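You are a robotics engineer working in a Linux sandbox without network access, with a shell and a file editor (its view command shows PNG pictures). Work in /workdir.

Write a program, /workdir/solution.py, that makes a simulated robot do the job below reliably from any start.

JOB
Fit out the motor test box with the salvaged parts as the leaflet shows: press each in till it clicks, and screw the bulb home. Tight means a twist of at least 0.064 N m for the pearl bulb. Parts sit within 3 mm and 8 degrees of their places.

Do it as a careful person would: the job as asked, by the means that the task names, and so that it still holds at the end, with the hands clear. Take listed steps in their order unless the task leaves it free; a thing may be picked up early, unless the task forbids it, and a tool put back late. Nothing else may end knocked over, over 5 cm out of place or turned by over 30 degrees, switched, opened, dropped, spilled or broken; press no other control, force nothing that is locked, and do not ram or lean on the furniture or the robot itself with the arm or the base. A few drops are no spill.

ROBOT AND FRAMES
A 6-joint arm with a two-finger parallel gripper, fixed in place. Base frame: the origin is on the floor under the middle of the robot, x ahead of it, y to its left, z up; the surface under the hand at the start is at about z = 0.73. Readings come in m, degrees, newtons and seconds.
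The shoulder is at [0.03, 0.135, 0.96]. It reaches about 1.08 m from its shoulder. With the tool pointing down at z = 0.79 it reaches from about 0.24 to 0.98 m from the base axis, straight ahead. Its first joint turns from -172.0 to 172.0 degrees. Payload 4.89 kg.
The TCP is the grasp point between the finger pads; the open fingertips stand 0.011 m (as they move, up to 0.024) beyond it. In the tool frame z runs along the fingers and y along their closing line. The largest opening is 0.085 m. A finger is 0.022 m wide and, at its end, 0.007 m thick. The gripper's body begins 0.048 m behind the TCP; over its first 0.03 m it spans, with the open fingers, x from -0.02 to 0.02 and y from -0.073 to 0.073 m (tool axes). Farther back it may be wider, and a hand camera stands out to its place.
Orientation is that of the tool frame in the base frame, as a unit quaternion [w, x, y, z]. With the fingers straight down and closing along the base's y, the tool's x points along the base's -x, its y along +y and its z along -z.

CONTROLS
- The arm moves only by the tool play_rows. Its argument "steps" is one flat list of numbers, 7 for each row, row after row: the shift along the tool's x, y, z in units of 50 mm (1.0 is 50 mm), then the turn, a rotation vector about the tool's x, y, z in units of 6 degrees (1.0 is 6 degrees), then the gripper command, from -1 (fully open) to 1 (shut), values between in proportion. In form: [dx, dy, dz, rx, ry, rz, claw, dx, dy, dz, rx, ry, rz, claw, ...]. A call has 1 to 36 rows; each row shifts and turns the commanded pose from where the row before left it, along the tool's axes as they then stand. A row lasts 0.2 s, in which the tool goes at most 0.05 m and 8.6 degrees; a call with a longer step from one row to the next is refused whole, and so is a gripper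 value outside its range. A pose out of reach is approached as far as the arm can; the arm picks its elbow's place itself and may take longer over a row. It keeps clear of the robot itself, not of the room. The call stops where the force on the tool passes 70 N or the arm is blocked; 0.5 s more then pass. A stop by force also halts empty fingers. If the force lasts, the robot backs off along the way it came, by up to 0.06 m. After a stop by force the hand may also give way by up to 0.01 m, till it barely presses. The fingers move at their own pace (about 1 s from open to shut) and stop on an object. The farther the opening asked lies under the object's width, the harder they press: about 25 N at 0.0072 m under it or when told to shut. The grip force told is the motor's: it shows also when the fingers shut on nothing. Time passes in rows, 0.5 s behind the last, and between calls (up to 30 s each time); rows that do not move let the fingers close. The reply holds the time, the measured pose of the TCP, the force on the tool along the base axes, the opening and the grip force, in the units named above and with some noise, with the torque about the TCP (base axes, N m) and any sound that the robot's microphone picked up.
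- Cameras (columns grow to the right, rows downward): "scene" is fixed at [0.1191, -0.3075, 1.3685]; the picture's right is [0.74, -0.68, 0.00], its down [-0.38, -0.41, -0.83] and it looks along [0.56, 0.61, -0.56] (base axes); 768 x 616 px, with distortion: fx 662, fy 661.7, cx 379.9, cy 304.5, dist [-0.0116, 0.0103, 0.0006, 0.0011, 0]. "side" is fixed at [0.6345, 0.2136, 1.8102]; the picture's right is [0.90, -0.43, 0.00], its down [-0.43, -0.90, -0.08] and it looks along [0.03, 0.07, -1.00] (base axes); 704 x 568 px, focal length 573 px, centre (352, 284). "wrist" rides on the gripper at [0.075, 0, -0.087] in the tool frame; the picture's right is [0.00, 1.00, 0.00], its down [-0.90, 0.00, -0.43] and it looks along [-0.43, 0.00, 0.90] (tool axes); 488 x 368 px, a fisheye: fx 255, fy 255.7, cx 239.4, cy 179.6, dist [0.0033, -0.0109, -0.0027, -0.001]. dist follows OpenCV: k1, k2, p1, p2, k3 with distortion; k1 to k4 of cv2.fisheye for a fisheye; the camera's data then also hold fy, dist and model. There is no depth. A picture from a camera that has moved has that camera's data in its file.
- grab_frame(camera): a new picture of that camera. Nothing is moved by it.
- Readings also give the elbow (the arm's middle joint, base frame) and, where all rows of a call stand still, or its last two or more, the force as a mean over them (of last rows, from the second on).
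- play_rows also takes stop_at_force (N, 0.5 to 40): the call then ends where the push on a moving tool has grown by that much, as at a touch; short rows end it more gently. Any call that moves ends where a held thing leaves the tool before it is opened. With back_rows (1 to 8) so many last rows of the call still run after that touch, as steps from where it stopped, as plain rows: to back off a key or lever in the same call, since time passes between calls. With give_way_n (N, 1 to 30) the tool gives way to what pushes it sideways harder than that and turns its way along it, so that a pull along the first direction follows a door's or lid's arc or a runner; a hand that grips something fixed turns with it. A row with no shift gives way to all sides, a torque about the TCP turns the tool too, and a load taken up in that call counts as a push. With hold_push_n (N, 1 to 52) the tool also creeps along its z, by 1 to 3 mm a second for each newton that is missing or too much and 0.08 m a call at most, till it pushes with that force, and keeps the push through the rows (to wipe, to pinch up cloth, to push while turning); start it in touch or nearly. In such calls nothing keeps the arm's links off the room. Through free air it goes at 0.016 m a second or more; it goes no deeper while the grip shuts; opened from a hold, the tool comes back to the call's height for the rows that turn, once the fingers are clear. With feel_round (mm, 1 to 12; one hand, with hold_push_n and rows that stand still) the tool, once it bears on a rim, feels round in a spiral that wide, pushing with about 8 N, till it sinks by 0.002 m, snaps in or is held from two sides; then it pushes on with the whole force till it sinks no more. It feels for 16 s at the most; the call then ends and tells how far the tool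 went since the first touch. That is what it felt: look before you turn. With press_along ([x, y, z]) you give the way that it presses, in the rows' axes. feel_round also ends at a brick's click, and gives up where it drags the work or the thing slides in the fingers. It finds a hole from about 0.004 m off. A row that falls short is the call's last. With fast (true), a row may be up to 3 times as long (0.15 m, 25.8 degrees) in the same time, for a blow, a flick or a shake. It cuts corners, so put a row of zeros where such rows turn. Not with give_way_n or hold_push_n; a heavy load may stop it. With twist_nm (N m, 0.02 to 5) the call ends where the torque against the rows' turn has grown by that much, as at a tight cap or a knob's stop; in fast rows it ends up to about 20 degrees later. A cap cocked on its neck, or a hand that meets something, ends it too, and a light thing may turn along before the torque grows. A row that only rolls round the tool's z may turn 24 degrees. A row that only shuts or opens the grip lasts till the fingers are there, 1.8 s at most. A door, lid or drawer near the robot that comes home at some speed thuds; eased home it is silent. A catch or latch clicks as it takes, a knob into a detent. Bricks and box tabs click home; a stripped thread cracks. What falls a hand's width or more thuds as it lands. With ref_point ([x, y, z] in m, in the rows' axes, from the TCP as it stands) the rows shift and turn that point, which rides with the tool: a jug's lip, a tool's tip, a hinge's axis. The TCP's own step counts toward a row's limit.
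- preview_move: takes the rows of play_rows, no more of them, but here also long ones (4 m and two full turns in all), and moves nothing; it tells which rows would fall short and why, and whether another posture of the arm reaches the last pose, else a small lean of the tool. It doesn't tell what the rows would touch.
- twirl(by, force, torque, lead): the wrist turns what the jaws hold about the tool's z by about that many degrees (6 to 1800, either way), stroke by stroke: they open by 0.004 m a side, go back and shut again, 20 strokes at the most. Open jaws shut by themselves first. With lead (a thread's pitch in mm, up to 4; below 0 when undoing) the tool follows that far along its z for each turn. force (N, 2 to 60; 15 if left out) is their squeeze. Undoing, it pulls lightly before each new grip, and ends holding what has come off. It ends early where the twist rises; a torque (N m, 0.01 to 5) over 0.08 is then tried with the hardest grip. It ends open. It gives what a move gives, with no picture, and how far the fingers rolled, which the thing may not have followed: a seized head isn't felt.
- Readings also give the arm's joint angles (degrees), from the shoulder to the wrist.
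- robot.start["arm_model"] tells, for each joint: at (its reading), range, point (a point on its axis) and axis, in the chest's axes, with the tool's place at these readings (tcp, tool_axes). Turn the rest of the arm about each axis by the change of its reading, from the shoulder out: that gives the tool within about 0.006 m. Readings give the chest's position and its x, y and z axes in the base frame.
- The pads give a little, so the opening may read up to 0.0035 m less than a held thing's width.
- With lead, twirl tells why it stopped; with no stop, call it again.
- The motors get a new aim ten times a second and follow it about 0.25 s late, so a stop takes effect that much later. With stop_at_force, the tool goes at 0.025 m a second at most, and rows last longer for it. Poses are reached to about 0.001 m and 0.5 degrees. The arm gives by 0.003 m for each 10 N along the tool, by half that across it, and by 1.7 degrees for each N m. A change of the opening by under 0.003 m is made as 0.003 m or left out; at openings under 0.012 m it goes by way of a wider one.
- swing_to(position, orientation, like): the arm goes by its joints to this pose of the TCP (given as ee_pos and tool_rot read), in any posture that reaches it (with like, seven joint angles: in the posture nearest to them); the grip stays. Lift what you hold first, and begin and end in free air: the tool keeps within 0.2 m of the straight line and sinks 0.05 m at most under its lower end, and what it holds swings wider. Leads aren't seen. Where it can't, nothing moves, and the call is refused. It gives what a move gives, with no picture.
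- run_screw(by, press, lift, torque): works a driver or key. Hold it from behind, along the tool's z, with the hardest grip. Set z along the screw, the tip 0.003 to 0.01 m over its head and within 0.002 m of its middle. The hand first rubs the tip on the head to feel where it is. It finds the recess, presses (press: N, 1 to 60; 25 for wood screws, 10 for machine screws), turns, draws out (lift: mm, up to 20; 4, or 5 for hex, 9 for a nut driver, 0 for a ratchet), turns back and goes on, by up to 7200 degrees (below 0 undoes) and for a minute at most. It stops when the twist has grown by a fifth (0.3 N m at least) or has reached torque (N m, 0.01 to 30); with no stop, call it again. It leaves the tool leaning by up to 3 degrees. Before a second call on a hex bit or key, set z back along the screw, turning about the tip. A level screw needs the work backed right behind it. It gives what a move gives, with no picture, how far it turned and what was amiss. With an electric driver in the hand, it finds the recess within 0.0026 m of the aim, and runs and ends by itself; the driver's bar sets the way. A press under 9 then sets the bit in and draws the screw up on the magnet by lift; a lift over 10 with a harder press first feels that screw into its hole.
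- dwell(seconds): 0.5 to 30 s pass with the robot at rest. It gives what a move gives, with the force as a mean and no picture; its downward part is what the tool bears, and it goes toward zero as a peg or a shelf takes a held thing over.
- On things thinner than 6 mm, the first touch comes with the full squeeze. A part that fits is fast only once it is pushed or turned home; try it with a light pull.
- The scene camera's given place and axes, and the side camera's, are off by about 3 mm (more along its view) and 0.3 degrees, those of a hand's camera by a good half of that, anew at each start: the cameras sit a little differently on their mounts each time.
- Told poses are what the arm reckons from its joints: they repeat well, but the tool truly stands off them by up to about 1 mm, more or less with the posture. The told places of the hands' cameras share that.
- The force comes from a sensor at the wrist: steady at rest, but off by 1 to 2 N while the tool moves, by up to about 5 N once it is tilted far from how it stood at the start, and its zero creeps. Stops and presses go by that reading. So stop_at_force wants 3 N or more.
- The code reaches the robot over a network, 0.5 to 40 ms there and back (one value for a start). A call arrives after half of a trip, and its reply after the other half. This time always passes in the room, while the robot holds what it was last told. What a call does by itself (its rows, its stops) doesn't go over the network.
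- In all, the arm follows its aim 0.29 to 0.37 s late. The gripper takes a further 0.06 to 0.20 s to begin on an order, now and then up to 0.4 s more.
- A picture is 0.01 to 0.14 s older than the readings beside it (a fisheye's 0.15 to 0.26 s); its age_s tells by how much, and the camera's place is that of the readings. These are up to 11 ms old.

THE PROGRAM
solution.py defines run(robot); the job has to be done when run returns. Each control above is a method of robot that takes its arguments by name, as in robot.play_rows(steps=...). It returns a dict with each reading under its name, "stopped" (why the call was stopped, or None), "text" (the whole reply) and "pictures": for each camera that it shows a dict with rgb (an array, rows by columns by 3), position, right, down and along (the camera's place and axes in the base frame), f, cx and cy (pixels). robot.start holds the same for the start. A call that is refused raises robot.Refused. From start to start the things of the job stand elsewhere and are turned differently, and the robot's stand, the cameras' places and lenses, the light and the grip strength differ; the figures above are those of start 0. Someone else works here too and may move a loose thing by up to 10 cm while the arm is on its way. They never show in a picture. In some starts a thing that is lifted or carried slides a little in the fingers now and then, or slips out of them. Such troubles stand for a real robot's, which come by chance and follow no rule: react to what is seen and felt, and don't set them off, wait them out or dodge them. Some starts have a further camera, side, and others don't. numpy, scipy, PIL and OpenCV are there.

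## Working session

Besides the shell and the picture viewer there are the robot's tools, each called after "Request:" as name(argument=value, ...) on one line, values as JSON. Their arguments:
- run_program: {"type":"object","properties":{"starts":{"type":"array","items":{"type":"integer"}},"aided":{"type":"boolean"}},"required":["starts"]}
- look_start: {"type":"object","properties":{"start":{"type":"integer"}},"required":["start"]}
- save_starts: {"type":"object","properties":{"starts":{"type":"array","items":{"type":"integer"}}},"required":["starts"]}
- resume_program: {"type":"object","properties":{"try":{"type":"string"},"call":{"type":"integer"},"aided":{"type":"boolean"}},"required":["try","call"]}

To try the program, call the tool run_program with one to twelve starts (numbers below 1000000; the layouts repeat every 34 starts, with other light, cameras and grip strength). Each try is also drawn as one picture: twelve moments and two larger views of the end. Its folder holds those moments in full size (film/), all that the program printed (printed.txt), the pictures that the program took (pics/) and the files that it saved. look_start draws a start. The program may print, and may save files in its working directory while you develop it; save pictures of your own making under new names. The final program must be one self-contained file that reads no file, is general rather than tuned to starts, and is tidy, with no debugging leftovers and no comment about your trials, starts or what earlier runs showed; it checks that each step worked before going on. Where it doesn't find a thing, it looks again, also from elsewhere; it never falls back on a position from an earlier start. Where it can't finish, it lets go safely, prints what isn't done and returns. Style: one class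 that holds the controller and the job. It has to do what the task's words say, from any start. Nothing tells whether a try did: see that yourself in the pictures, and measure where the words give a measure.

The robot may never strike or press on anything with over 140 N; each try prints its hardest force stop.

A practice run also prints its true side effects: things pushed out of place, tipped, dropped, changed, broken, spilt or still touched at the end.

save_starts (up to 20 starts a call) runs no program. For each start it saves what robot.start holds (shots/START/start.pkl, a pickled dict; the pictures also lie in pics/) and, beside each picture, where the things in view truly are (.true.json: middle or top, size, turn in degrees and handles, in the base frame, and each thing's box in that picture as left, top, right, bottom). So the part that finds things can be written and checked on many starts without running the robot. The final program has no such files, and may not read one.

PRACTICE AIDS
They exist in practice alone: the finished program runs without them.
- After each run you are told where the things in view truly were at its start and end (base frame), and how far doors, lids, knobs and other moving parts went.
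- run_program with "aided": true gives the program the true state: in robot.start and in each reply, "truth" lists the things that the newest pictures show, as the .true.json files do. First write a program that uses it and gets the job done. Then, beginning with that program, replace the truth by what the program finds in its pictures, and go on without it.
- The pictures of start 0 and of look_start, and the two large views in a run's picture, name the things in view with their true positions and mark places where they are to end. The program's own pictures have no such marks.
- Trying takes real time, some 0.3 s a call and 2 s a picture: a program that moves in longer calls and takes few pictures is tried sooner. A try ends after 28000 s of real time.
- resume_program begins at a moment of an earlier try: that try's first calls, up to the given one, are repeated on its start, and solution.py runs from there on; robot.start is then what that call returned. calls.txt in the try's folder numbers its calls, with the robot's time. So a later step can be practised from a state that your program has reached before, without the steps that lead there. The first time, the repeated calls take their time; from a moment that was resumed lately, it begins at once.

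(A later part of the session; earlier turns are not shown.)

```bash
cd /workdir && ls -la . src dev && wc -l src/*.py
```

```text
.:
total 132
drwxr-xr-x  8 agent agent  4096 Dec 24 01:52 .
drwxr-xr-x 22 root  root   4096 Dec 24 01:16 ..
-rw-r--r--  1 agent agent   249 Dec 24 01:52 build.py
drwxr-xr-x  2 agent agent  4096 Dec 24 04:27 dev
drwxr-xr-x  2 agent agent  4096 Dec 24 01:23 pics
drwxr-xr-x 59 agent agent  4096 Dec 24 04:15 runs
drwxr-xr-x 36 agent agent  4096 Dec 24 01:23 shots
-rw-r--r--  1 agent agent 85663 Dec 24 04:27 solution.py
drwxr-xr-x  2 agent agent  4096 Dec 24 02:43 src
drwxr-xr-x  3 agent agent  4096 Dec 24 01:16 start0
-rw-r--r--  1 agent agent  1149 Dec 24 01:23 survey.py

dev:
total 3508
drwxr-xr-x 2 agent agent    4096 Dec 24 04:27 .
drwxr-xr-x 8 agent agent    4096 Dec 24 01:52 ..
-rw-r--r-- 1 agent agent   85663 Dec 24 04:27 _all.py
-rw-r--r-- 1 agent agent    3309 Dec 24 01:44 base.py
-rw-r--r-- 1 agent agent   12317 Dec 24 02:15 calib.pkl
-rw-r--r-- 1 agent agent    1780 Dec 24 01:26 cam.py
-rw-r--r-- 1 agent agent 2955192 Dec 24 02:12 cols.pkl
-rw-r--r-- 1 agent agent    2592 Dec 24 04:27 data.py
-rw-r--r-- 1 agent agent     723 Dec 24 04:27 dump.py
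-rw-r--r-- 1 agent agent     281 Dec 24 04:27 ed.py
-rw-r--r-- 1 agent agent  190306 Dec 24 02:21 fit.pkl
-rw-r--r-- 1 agent agent  139968 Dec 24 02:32 fit2.pkl
-rw-r--r-- 1 agent agent     176 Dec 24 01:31 h0.npy
-rw-r--r-- 1 agent agent    2384 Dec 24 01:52 h_collect.py
-rw-r--r-- 1 agent agent    1178 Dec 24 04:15 h_exp.py
-rw-r--r-- 1 agent agent    5188 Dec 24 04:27 h_log.py
-rw-r--r-- 1 agent agent     720 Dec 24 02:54 lg.py
-rw-r--r-- 1 agent agent    1314 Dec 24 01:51 load.py
-rw-r--r-- 1 agent agent     608 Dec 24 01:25 mont.py
-rw-r--r-- 1 agent agent   10440 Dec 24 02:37 old_60_grasps.txt
-rw-r--r-- 1 agent agent   11138 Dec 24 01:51 rigs.pkl
-rw-r--r-- 1 agent agent    1129 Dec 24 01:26 t1.py
-rw-r--r-- 1 agent agent     839 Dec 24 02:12 t10.py
-rw-r--r-- 1 agent agent     198 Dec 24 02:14 t11.py
-rw-r--r-- 1 agent agent     534 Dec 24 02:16 t12.py
-rw-r--r-- 1 agent agent    1640 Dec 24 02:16 t13.py
-rw-r--r-- 1 agent agent    1376 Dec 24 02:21 t14.py
-rw-r--r-- 1 agent agent    2843 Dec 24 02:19 t15.py
-rw-r--r-- 1 agent agent    3193 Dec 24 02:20 t16.py
-rw-r--r-- 1 agent agent    1738 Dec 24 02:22 t17.py
-rw-r--r-- 1 agent agent     605 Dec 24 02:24 t18.py
-rw-r--r-- 1 agent agent    1216 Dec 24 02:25 t19.py
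-rw-r--r-- 1 agent agent     554 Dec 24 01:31 t2.py
-rw-r--r-- 1 agent agent    1050 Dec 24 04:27 t20.py
-rw-r--r-- 1 agent agent    1495 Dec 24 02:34 t21.py
-rw-r--r-- 1 agent agent     626 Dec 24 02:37 t22.py
-rw-r--r-- 1 agent agent     607 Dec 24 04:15 t23.py
-rw-r--r-- 1 agent agent    1858 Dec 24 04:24 t24.py
-rw-r--r-- 1 agent agent     669 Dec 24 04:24 t25.py
-rw-r--r-- 1 agent agent    1149 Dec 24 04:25 t26.py
-rw-r--r-- 1 agent agent     892 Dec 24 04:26 t27.py
-rw-r--r-- 1 agent agent    2714 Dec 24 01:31 t3.py
-rw-r--r-- 1 agent agent     577 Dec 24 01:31 t4.py
-rw-r--r-- 1 agent agent     763 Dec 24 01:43 t5.py
-rw-r--r-- 1 agent agent     998 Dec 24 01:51 t6.py
-rw-r--r-- 1 agent agent    1156 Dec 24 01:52 t7.py
-rw-r--r-- 1 agent agent     525 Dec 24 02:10 t8.py
-rw-r--r-- 1 agent agent    1217 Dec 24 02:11 t9.py

src:
total 108
drwxr-xr-x 2 agent agent  4096 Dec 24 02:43 .
drwxr-xr-x 8 agent agent  4096 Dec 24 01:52 ..
-rw-r--r-- 1 agent agent 10857 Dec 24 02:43 10_geometry.py
-rw-r--r-- 1 agent agent  5217 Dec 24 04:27 20_things.py
-rw-r--r-- 1 agent agent  7828 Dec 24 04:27 30_camera.py
-rw-r--r-- 1 agent agent 23265 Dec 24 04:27 40_parts.py
-rw-r--r-- 1 agent agent  4642 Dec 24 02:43 50_paths.py
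-rw-r--r-- 1 agent agent 10786 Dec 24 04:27 60_grasps.py
-rw-r--r-- 1 agent agent  9451 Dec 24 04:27 70_control.py
-rw-r--r-- 1 agent agent 13617 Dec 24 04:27 80_job.py
  248 src/10_geometry.py
   86 src/20_things.py
  159 src/30_camera.py
  434 src/40_parts.py
   90 src/50_paths.py
  205 src/60_grasps.py
  193 src/70_control.py
  281 src/80_job.py
 1696 total
```

```bash
cd /workdir && cat src/70_control.py src/80_job.py
```

```text
# ---------------------------------------------------------------- controller and job

PRESS_FORCE = 28
THREAD_PITCH = 3.6
SNUG_TWIST, TIGHT_TWIST = 0.075, 0.12


class BoxFitter:
    """Drives the robot and does the job. A step that does not work out raises RuntimeError."""

    def __init__(self, robot):
        self.robot = robot
        self.mount = CAMERA_MOUNT
        self.box = self.board = self.leaflet = self.held = None
        self.parts, self.views, self.hand_masks = [], [], {}
        self.claw = -1.0
        self.troubled = self.box_in_doubt = False
        self.read(robot.start)
        self.aim = self.tool

    # ------------------------------------------------------------ moving

    def read(self, reply):
        self.tool = frame(reply["ee_pos"])
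        self.tool[:3, :3] = Rotation.from_quat(np.roll(reply["tool_rot"], -1)).as_matrix()
        self.opening = reply["opening"]
        self.clicked = "snap" in str(reply.get("heard"))
        return reply

    def is_at(self, pose, slack=1.0):
        return length(self.tool[:3, 3] - pose[:3, 3]) < 0.0013 * slack and angle_between(self.tool, pose) < slack

    def play(self, poses, **options):
        """Run the tool through the poses, a row for each; returns why it stopped early, or None."""
        for first in range(0, len(poses), 36):
            steps = []
            for pose in poses[first:first + 36]:
                step, self.aim = inverse(self.aim) @ pose, pose
                steps += [*(step[:3, 3] / 0.05).tolist(), *(turn_of(step) / 6).tolist(), self.claw]
            stopped = self.read(self.robot.play_rows(steps=steps, **options))["stopped"]
            if stopped:
                break
        drift = inverse(self.aim) @ self.tool
        share = 0.25 if self.is_at(self.aim) and not stopped else 1
        self.aim = self.aim @ frame(share * drift[:3, 3], share * turn_of(drift))
        return stopped

    def slide(self, goal, shift=0.02, **options):
        """Move in a straight line."""
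        return self.play([*straight(self.aim, goal, shift), goal], **options)

    def travel(self, goal):
        """Move to the goal by a way that keeps clear of everything known."""
        load = None if self.held is None else carry(self.held.grip, self.held.kind.points)
        stations = route(self.aim, goal, self.opening, self.obstacles(self.held), load)
        if stations is None:
            raise RuntimeError("there is no free way")
        poses = [self.aim]
        for station in stations:
            poses += [*by_joints(poses[-1], station), station]
        stopped = self.play(poses[1:] + [goal])
        if not stopped and not self.is_at(goal):
            stopped = self.slide(goal, stop_at_force=10)
        if stopped or not self.is_at(goal, 3):
            raise RuntimeError(f"the arm did not arrive ({stopped})")

    def set_opening(self, opening):
        self.claw = float(np.clip(1 - 2 * opening / FULL_OPENING, -1, 1))
        self.play([self.aim])

    def shape_hand(self, opening):
        """Change the opening of the empty hand, high enough for the fingers to touch nothing."""
        if abs(opening - self.opening) < 0.001:
            return
        choices = np.array([raised(self.aim, self.aim[2, 3] + rise) for rise in np.arange(0, 0.15, 0.02)])
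        room = np.min([clearance(choices, between, self.obstacles(), limit=0.01)
                       for between in np.linspace(self.opening, opening, 5)], 0)
        lowest = (room > room.max() - 0.001).argmax()
        if lowest:
            self.travel(choices[lowest])
        self.set_opening(opening)

    def obstacles(self, *apart):
        """All known solids, apart from those of the given parts."""
        solids = placed(self.board, BOARD_SOLIDS) + placed(self.box, BOX_SOLIDS) + placed(self.leaflet, LEAFLET_SOLIDS)
        for part in self.parts:
            if part.pose is not None and not any(part is other for other in apart):
                solids += placed(part.pose, part.kind.bulk)
        return solids

    # ------------------------------------------------------------ looking

    def look(self):
        """Take a picture with the hand camera and keep it."""
        picture = self.robot.grab_frame(camera="wrist")["pictures"]["wrist"]
        lens, opening = lens_of(picture), round(self.opening / MM)
        if opening not in self.hand_masks:
            rays = fisheye_rays(lens)
            hand = cast(hand_solids(opening)[:13], self.mount[:3, 3], rays @ self.mount[:3, :3].T)[1]
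            hidden = grow(hand >= 0, 2) | grow(hand >= 2, 5) | (rays[..., 2] < np.cos(0.96))
            self.hand_masks[opening] = 1 - hidden.astype(np.float32)
        view = SimpleNamespace(rgb=picture["rgb"], lens=lens, tool=self.tool,
                               pose=self.tool @ self.mount, clear=self.hand_masks[opening])
        view.balance = white_balance(view, self.obstacles(self.held))
        self.views.append(view)
        return view

    def look_from(self, tool):
        """Look from the nearest free pose above the given one or nearer to the robot."""
        choices = np.array([raised(tool, tool[2, 3] + rise, inward)
                            for inward, rise in product((0, 0.02, 0.05, 0.1), (0, 0.03, 0.06))])
        free = reachable(choices) & (clearance(choices, self.opening, self.obstacles()) > 0.025)
        if free.any():
            self.travel(choices[free.argmax()])
            self.look()

    def look_at(self, points, screens):
        """Look at points past the screens, from close by and from another side than before."""
        target = points.mean(0)
        tools = viewpoints(target)
        tools = tools[reachable(tools)]
        eyes = (tools @ self.mount)[:, :3, 3]
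        apart = np.ones(len(tools))
        for view in self.views:
            apart = np.minimum(apart, length(unit(eyes - target) - unit(view.pose[:3, 3] - target)) / 0.85)
        worth = share_in_sight(points, eyes, screens) * (0.1 + apart) * (0.15 / length(eyes - target)) ** 0.6
        order = np.argsort(-worth / (1 + 0.08 * travel_time(self.aim, tools)))
        order = order[worth[order] > 0.05]
        solids = self.obstacles() + [Solid(frame(target), np.full(3, 0.03), "ball")]
        for first in range(0, len(order), 60):
            batch = tools[order[first:first + 60]]
            free = clearance(batch, self.opening, solids) > 0.014
            if free.any():
                self.travel(batch[free.argmax()])
                self.look()
                return

    def look_at_box(self):
        self.views = []
        for yaw, lean, y, far in ((0, 0, 0, 0.3), (-80, 22, -0.06, 0.22), (0, -20, 0, 0.22), (80, 22, 0.06, 0.22)):
            spot = carry(CAMERA_MOUNT, np.array([(0, -0.1 * far, far)]))[0]
            self.look_from(self.box @ frame((-0.01, y, SOCKET_TOP * MM), (0, 0, yaw))
                           @ about("y", lean) @ DOWN @ frame(-spot))

    def sweep(self):
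        """Look down on the whole working area."""
        for x, y in ((0.1, 0.17), (0.1, 0.36), (-0.13, 0.33), (-0.13, 0.11),
                     (-0.13, -0.11), (-0.13, -0.33), (0.1, -0.36), (0.1, -0.17), (0.1, 0)):
            self.look_from(self.board @ frame((x, y, 0.2)) @ DOWN)

    def measure_box(self, mount_stiffness):
        """Take over the box's pose and the camera's mount that fit the views, if any do."""
        if len(self.views) < 3:
            return False
        _, box = search_box(self.views[0], self.box, 0.024, np.arange(-6, 6.1, 0.5), 0.0015)
        screens = [solid for part in self.parts if part.pose is not None for solid in placed(part.pose, part.kind.body)]
        box, mount, misfit = calibrate(self.views, box, self.mount, mount_stiffness, screens)
        if misfit > 0.5:
            return False
        self.box, self.mount, self.hand_masks = box, mount, {}
        for view in self.views:
            view.pose = view.tool @ mount
        for part in self.parts:
            part.pose = box @ part.socket if part.done else part.pose
        return True

    def find_box(self):
        """Find box and leaflet from afar, then measure them, and the camera's mount, from close by."""
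        pictures = self.robot.start["pictures"]
        for swing in (0, -25, 50):
            if swing:
                self.slide(about("z", swing) @ self.aim, ROW_SHIFT)
                pictures = {name: self.robot.grab_frame(camera=name)["pictures"][name] for name in pictures}
            views = [fixed_view(picture) for picture in pictures.values()]
            found = [search_box(view, frame((0.55, 0.15, TABLE_HEIGHT)), 0.7, np.arange(-180, 180, 6), 0.006)
                     for view in views]
            best = np.argmax([quality for quality, _ in found])
            quality, self.box = search_box(views[best], found[best][1], 0.02, np.arange(-4, 5), 0.003)
            if quality > 0.65:
                self.board = self.box
                self.leaflet = search_leaflet(views, self.box @ frame((0.2, 0, 0)), (7, 25, 5), 0.01)
                self.look_at_box()
                if self.measure_box(1):
                    break
        else:
            raise RuntimeError("the test box was not found")
        self.board = self.box
        self.sweep()
        self.measure_box(1)
        self.board = self.box
        for reach, step in (((6, 6, 4), 0.004), ((4, 4, 4), 0.001)):
            self.leaflet = search_leaflet(self.views, self.leaflet, reach, step)

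    def spot_missing(self, least_quality, false_places=()):
        """Search the views for the parts whose places are not known."""
        missing = [part for part in self.parts if part.pose is None]
        for name, fit in survey([part.name for part in missing], self.views, self.board, self.obstacles(), false_places):
            if fit.quality > least_quality:
                next(part for part in missing if part.name == name and part.pose is None).pose = fit.pose

    def measure(self, part):
        """Look at a part from several sides and fit its pose; None if it is not near its last place."""
        kind, solids, pose, fit = part.kind, self.obstacles(part), part.pose, None
        self.views = []
        for count in range(1, 7):
            if fit and fit.quality > GOOD_FIT:
                self.look_at(carry(pose, kind.telltales), solids + placed(pose, kind.body))
            else:
                self.look_at(middle_of(kind, pose) + lattice((-0.01, 0.01), (-0.01, 0.01), [0]), solids)
            if count < 3 or len(self.views) < 2:
                continue
            fit = locate(kind, self.views, middle_of(kind, pose), solids, pose, 40)
            if not fit or fit.quality < POOR_FIT:
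                return None
            for stand in self.board @ holder_poses(part.name):
                if kind.round and length(fit.pose[:3, 3] - stand[:3, 3]) < 0.003 and tilt_of(fit.pose) < 4:
                    fit.pose, fit.lead = shifted(stand, fit.pose[:3, 3] - stand[:3, 3]), np.inf
            pose = fit.pose
            if fit.quality > SURE_FIT and (fit.lead > SURE_LEAD or self.in_socket(part, pose)):
                break
        return fit if fit and fit.quality > GOOD_FIT else None

    def inspect(self, part):
        """Find out how a part lies now, searching for it if it has gone; tells whether its turn is certain."""
        self.shape_hand(FULL_OPENING)
        false_places = []
        for _ in range(4):
            if part.pose is None and self.views:
                self.spot_missing(GOOD_FIT)
            if part.pose is None:
                self.look_at_box()
                self.sweep()
                self.spot_missing(POOR_FIT, false_places)
            if part.pose is None:
                break
            fit = self.measure(part)
            if fit:
                part.pose = fit.pose
                return fit.lead > SURE_LEAD
            false_places.append(middle_of(part.kind, part.pose))
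            part.pose = None
        self.views = []
        raise RuntimeError("it was not found")

    def lies_there(self, part):
        """Check with one picture that a part is where it is thought to be."""
        fit = glance(part.kind, self.look(), part.pose, self.obstacles(part))
        return fit.quality > POOR_FIT and fit.shift < 0.003

    def in_socket(self, part, pose):
        """Whether a part in this pose stands in its socket, home or not."""
        offset = inverse(self.box @ part.socket) @ pose
        return length(offset[:2, 3]) < 0.006 and -0.009 < offset[2, 3] < 0.009 and tilt_of(offset) < 15

    # ------------------------------------------------------------ handling

    def roomy_opening(self, tool, width, solids):
        """The widest opening, up to a comfortable one, with which the fingers pass in and out at a pose."""
        openings = np.minimum(width + FINGER_PLAY + np.array([0.014, 0.01, 0.006, 0.003, 0]), FULL_OPENING)
        way = np.array([above(tool, height) for height in (0, 0.01, 0.02, HOVER)])
        room = np.array([clearance(way, opening, solids, limit=0.003).min() for opening in openings])
        return openings[(room > room.max() - 0.0007).argmax()]

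    def pick_up(self, part, move):
        grasp = move.source.pose @ move.grasp
        self.shape_hand(self.roomy_opening(grasp, move.width, self.obstacles(part)))
        self.travel(above(grasp, HOVER))
        if not self.lies_there(part):
            raise RuntimeError("it has moved")
        self.slide(grasp, stop_at_force=6)
        if not self.is_at(grasp, 2):
            raise RuntimeError("the fingers met something")
        part.grip = inverse(self.tool) @ move.source.pose
        self.set_opening(move.width - 0.006 if part.kind.screws else 0)
        if abs(self.opening - move.width) > 0.003:
            self.set_opening(max(self.opening, move.width) + FINGER_PLAY)
            raise RuntimeError("the fingers did not get hold of it")
        self.held, part.width = part, self.opening
        if self.slide(shifted(self.aim, HOVER * UP), stop_at_force=15):
            self.check_hold()
            self.let_go()
            raise RuntimeError("it did not come up freely")

    def check_hold(self):
        if self.opening < self.held.width - 0.003:
            self.play([self.aim] * 5)
        if self.opening < max(self.held.width - 0.003 if self.held.kind.screws else 0, 0.0008):
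            self.held.pose, self.held, self.views = None, None, []
            raise RuntimeError("it slipped out of the fingers")

    def check_grip(self, least_slide):
        """Look how the held part sits between the fingers, and take a slide into account."""
        self.check_hold()
        part, view = self.held, self.look()
        fit = glance_in_hand(part.kind, view, self.tool @ part.grip, self.opening, self.obstacles(part))
        if fit.quality < HELD_FIT or abs(self.opening - part.width) > 0.003:
            raise RuntimeError("it has turned between the fingers")
        if fit.shift > least_slide:
            part.grip = inverse(self.tool) @ fit.pose

    def tool_for(self, pose, height=0.0):
        """The tool pose that puts the held part at a height over a pose."""
        return shifted(pose, height * UP) @ inverse(self.held.grip)

    def let_go(self):
        part, self.held = self.held, None
        part.pose = self.tool @ part.grip
        self.set_opening(self.roomy_opening(self.aim, max(self.opening, part.width), self.obstacles(part)))
        self.slide(above(self.aim, HOVER))

    def lay_down(self, pose):
        self.travel(self.tool_for(pose, HOVER))
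        self.slide(self.tool_for(pose, -0.001), 0.004, stop_at_force=4)
        self.check_hold()
        self.let_go()

    def put_aside(self):
        """Set the held part down on the table, lying if the grip allows it."""
        kind, solids = self.held.kind, self.obstacles(self.held)
        rests = np.vstack([resting_poses(kind, 15), [frame()]])
        poses = (frame(free_spots(self.board, solids))[:, None, None] @ about("z", np.arange(0, 360, 30))[:, None]
                 @ rests).reshape(-1, 4, 4)
        tools = self.tool_for(poses)
        room = clearance(tools, self.opening + FINGER_PLAY, solids, limit=0.001) * 1000
        self.lay_down(poses[np.argmax(99 * reachable(tools) + room - tools[:, 2, 2] - poses[:, 2, 2])])

    def push(self, force, **options):
        """Press straight down."""
        self.play([self.aim] * 10, hold_push_n=force, press_along=(-self.aim[2, :3]).tolist(), **options)

    def plug_in(self, pose):
        """Press the held part into its socket."""
        part = self.held
        self.travel(self.tool_for(pose, HOVER))
        self.check_grip(0.003)
        self.box_in_doubt = True
        for options in ({"feel_round": 3}, {}, {"feel_round": 5}):
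            self.slide(self.tool_for(pose, PIN_LENGTH + 0.012), stop_at_force=15)
            self.slide(self.tool_for(pose, PIN_LENGTH + 0.001), stop_at_force=5)
            self.check_hold()
            self.push(PRESS_FORCE, **options)
            clicked = self.clicked
            if not clicked:
                self.check_grip(0.001)
            if clicked or self.in_socket(part, self.tool @ part.grip):
                self.let_go()
                part.pose = pose
                part.done = clicked and self.lies_there(part)
                self.box_in_doubt = not part.done
                return
        raise RuntimeError("it did not go into its socket")

    def straight_over(self, part, height, opening):
        """The pose, fingers down, with the most room at a height on the axis of a part's socket."""
        tools = self.box @ part.socket @ frame(height * UP) @ about("z", np.arange(0, 360, 15)) @ DOWN
        room = clearance(tools, opening, self.obstacles(part), limit=0.008) * reachable(tools)
        return tools[np.argmax(room / MM - np.abs(arm_joints(tools)[:, 5]))]

    def press_home(self, part):
        """Press a part that stands in its socket home with the fingertips."""
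        self.shape_hand(0)
        seated = self.straight_over(part, part.kind.points[:, 2].max() + tip_reach(0), 0)
        self.travel(shifted(seated, HOVER * UP))
        self.slide(seated, 0.004, stop_at_force=4)
        clicked = self.clicked
        self.push(PRESS_FORCE)
        home = clicked or self.clicked or abs(self.tool[2, 3] - seated[2, 3]) < 0.0015
        self.slide(shifted(self.aim, HOVER * UP))
        self.shape_hand(FULL_OPENING)
        part.pose = self.box @ part.socket
        part.done = home and self.lies_there(part)

    def set_bulb(self, pose):
        """Stand the held bulb in its socket."""
        self.travel(self.tool_for(pose, HOVER))
        self.check_grip(0.003)
        self.slide(self.tool_for(pose, 0.025))
        self.slide(self.tool_for(pose, -0.002), 0.004, stop_at_force=4)
        if not self.in_socket(self.held, self.tool @ self.held.grip):
            self.push(6, feel_round=4)
        self.check_hold()
        if not self.in_socket(self.held, self.tool @ self.held.grip):
            self.box_in_doubt = True
            raise RuntimeError("it did not go into its socket")
        self.let_go()

    def screw_home(self, part):
        """Turn the bulb that stands in its socket until it is tight."""
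        globe, start = part.kind.body[0], self.box @ part.socket
        width = 2 * globe.half[0]
        self.shape_hand(width + 0.014)
        grasp = self.straight_over(part, (part.pose @ globe.pose)[2, 3] - start[2, 3] - 0.008 + tip_reach(width), self.opening)
        self.travel(shifted(grasp, HOVER * UP))
        if self.slide(grasp, stop_at_force=6):
            raise RuntimeError("the fingers met something")
        for torque in (SNUG_TWIST, TIGHT_TWIST):
            reply = self.read(self.robot.twirl(by=1440, force=15, torque=torque, lead=THREAD_PITCH))
        self.aim = self.tool
        self.set_opening(width + 0.024)
        self.slide(shifted(self.aim, HOVER * UP))
        part.pose = shifted(start, -THREAD_LENGTH * UP)
        part.done = "torque" in str(reply["stopped"]) and self.lies_there(part)

    # ------------------------------------------------------------ the job

    def plan(self, part, direct):
        return plan_move(part.name, part.pose, self.box @ part.socket, self.board, self.obstacles(part), direct)

    def clear_way(self, part):
        """Lay aside the nearest loose part that keeps the fingers from the given one."""
        others = [other for other in self.parts if other is not part and other.pose is not None and not other.done]
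        others.sort(key=lambda other: length(middle_of(other.kind, other.pose) - middle_of(part.kind, part.pose)))
        for count, other in enumerate(others[:3], 1):
            if source_station(part.name, part.pose, self.obstacles(part, *others[:count])):
                self.inspect(other)
                move = self.plan(other, False)
                if move:
                    self.pick_up(other, move)
                    self.lay_down(move.target.pose)
                    return
        raise RuntimeError("the fingers cannot get at it")

    def advance(self, part):
        """Take one step with a part: to a better place, into its socket, or home."""
        if self.box_in_doubt:
            self.shape_hand(FULL_OPENING)
            self.look_at_box()
            self.measure_box(100)
            self.box_in_doubt = False
        certain = self.inspect(part)
        if self.in_socket(part, part.pose):
            (self.screw_home if part.kind.screws else self.press_home)(part)
        elif move := self.plan(part, certain):
            self.pick_up(part, move)
            put = self.lay_down if move.target.role == "table" else self.set_bulb if part.kind.screws else self.plug_in
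            put(move.target.pose)
        else:
            self.clear_way(part)

    def recover(self):
        """Get the hand clear and empty."""
        self.aim = self.tool
        stuck = self.slide(raised(self.aim, min(self.aim[2, 3] + HOVER, TABLE_HEIGHT + 0.2)), stop_at_force=15)
        if self.held:
            self.check_hold()
            (self.let_go if stuck else self.put_aside)()

    def fit(self, part):
        for _ in range(12):
            try:
                if self.troubled:
                    self.recover()
                self.troubled = False
                self.advance(part)
            except (RuntimeError, self.robot.Refused) as trouble:
                print(f"{part.name}: {trouble}")
                self.troubled = True
            if part.done:
                return

    def run(self):
        self.find_box()
        self.parts = [SimpleNamespace(name=name, kind=kind, socket=socket, pose=None, done=False)
                      for name, kind in KINDS.items() for socket in socket_poses(name)]
        self.spot_missing(POOR_FIT)
        for part in self.parts:
            self.fit(part)
        self.travel(raised(self.aim, TABLE_HEIGHT + 0.25, 0.05))
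        print("not done:", [part.name for part in self.parts if not part.done])


def run(robot):
    cv2.setNumThreads(1)
    BoxFitter(robot).run()
```

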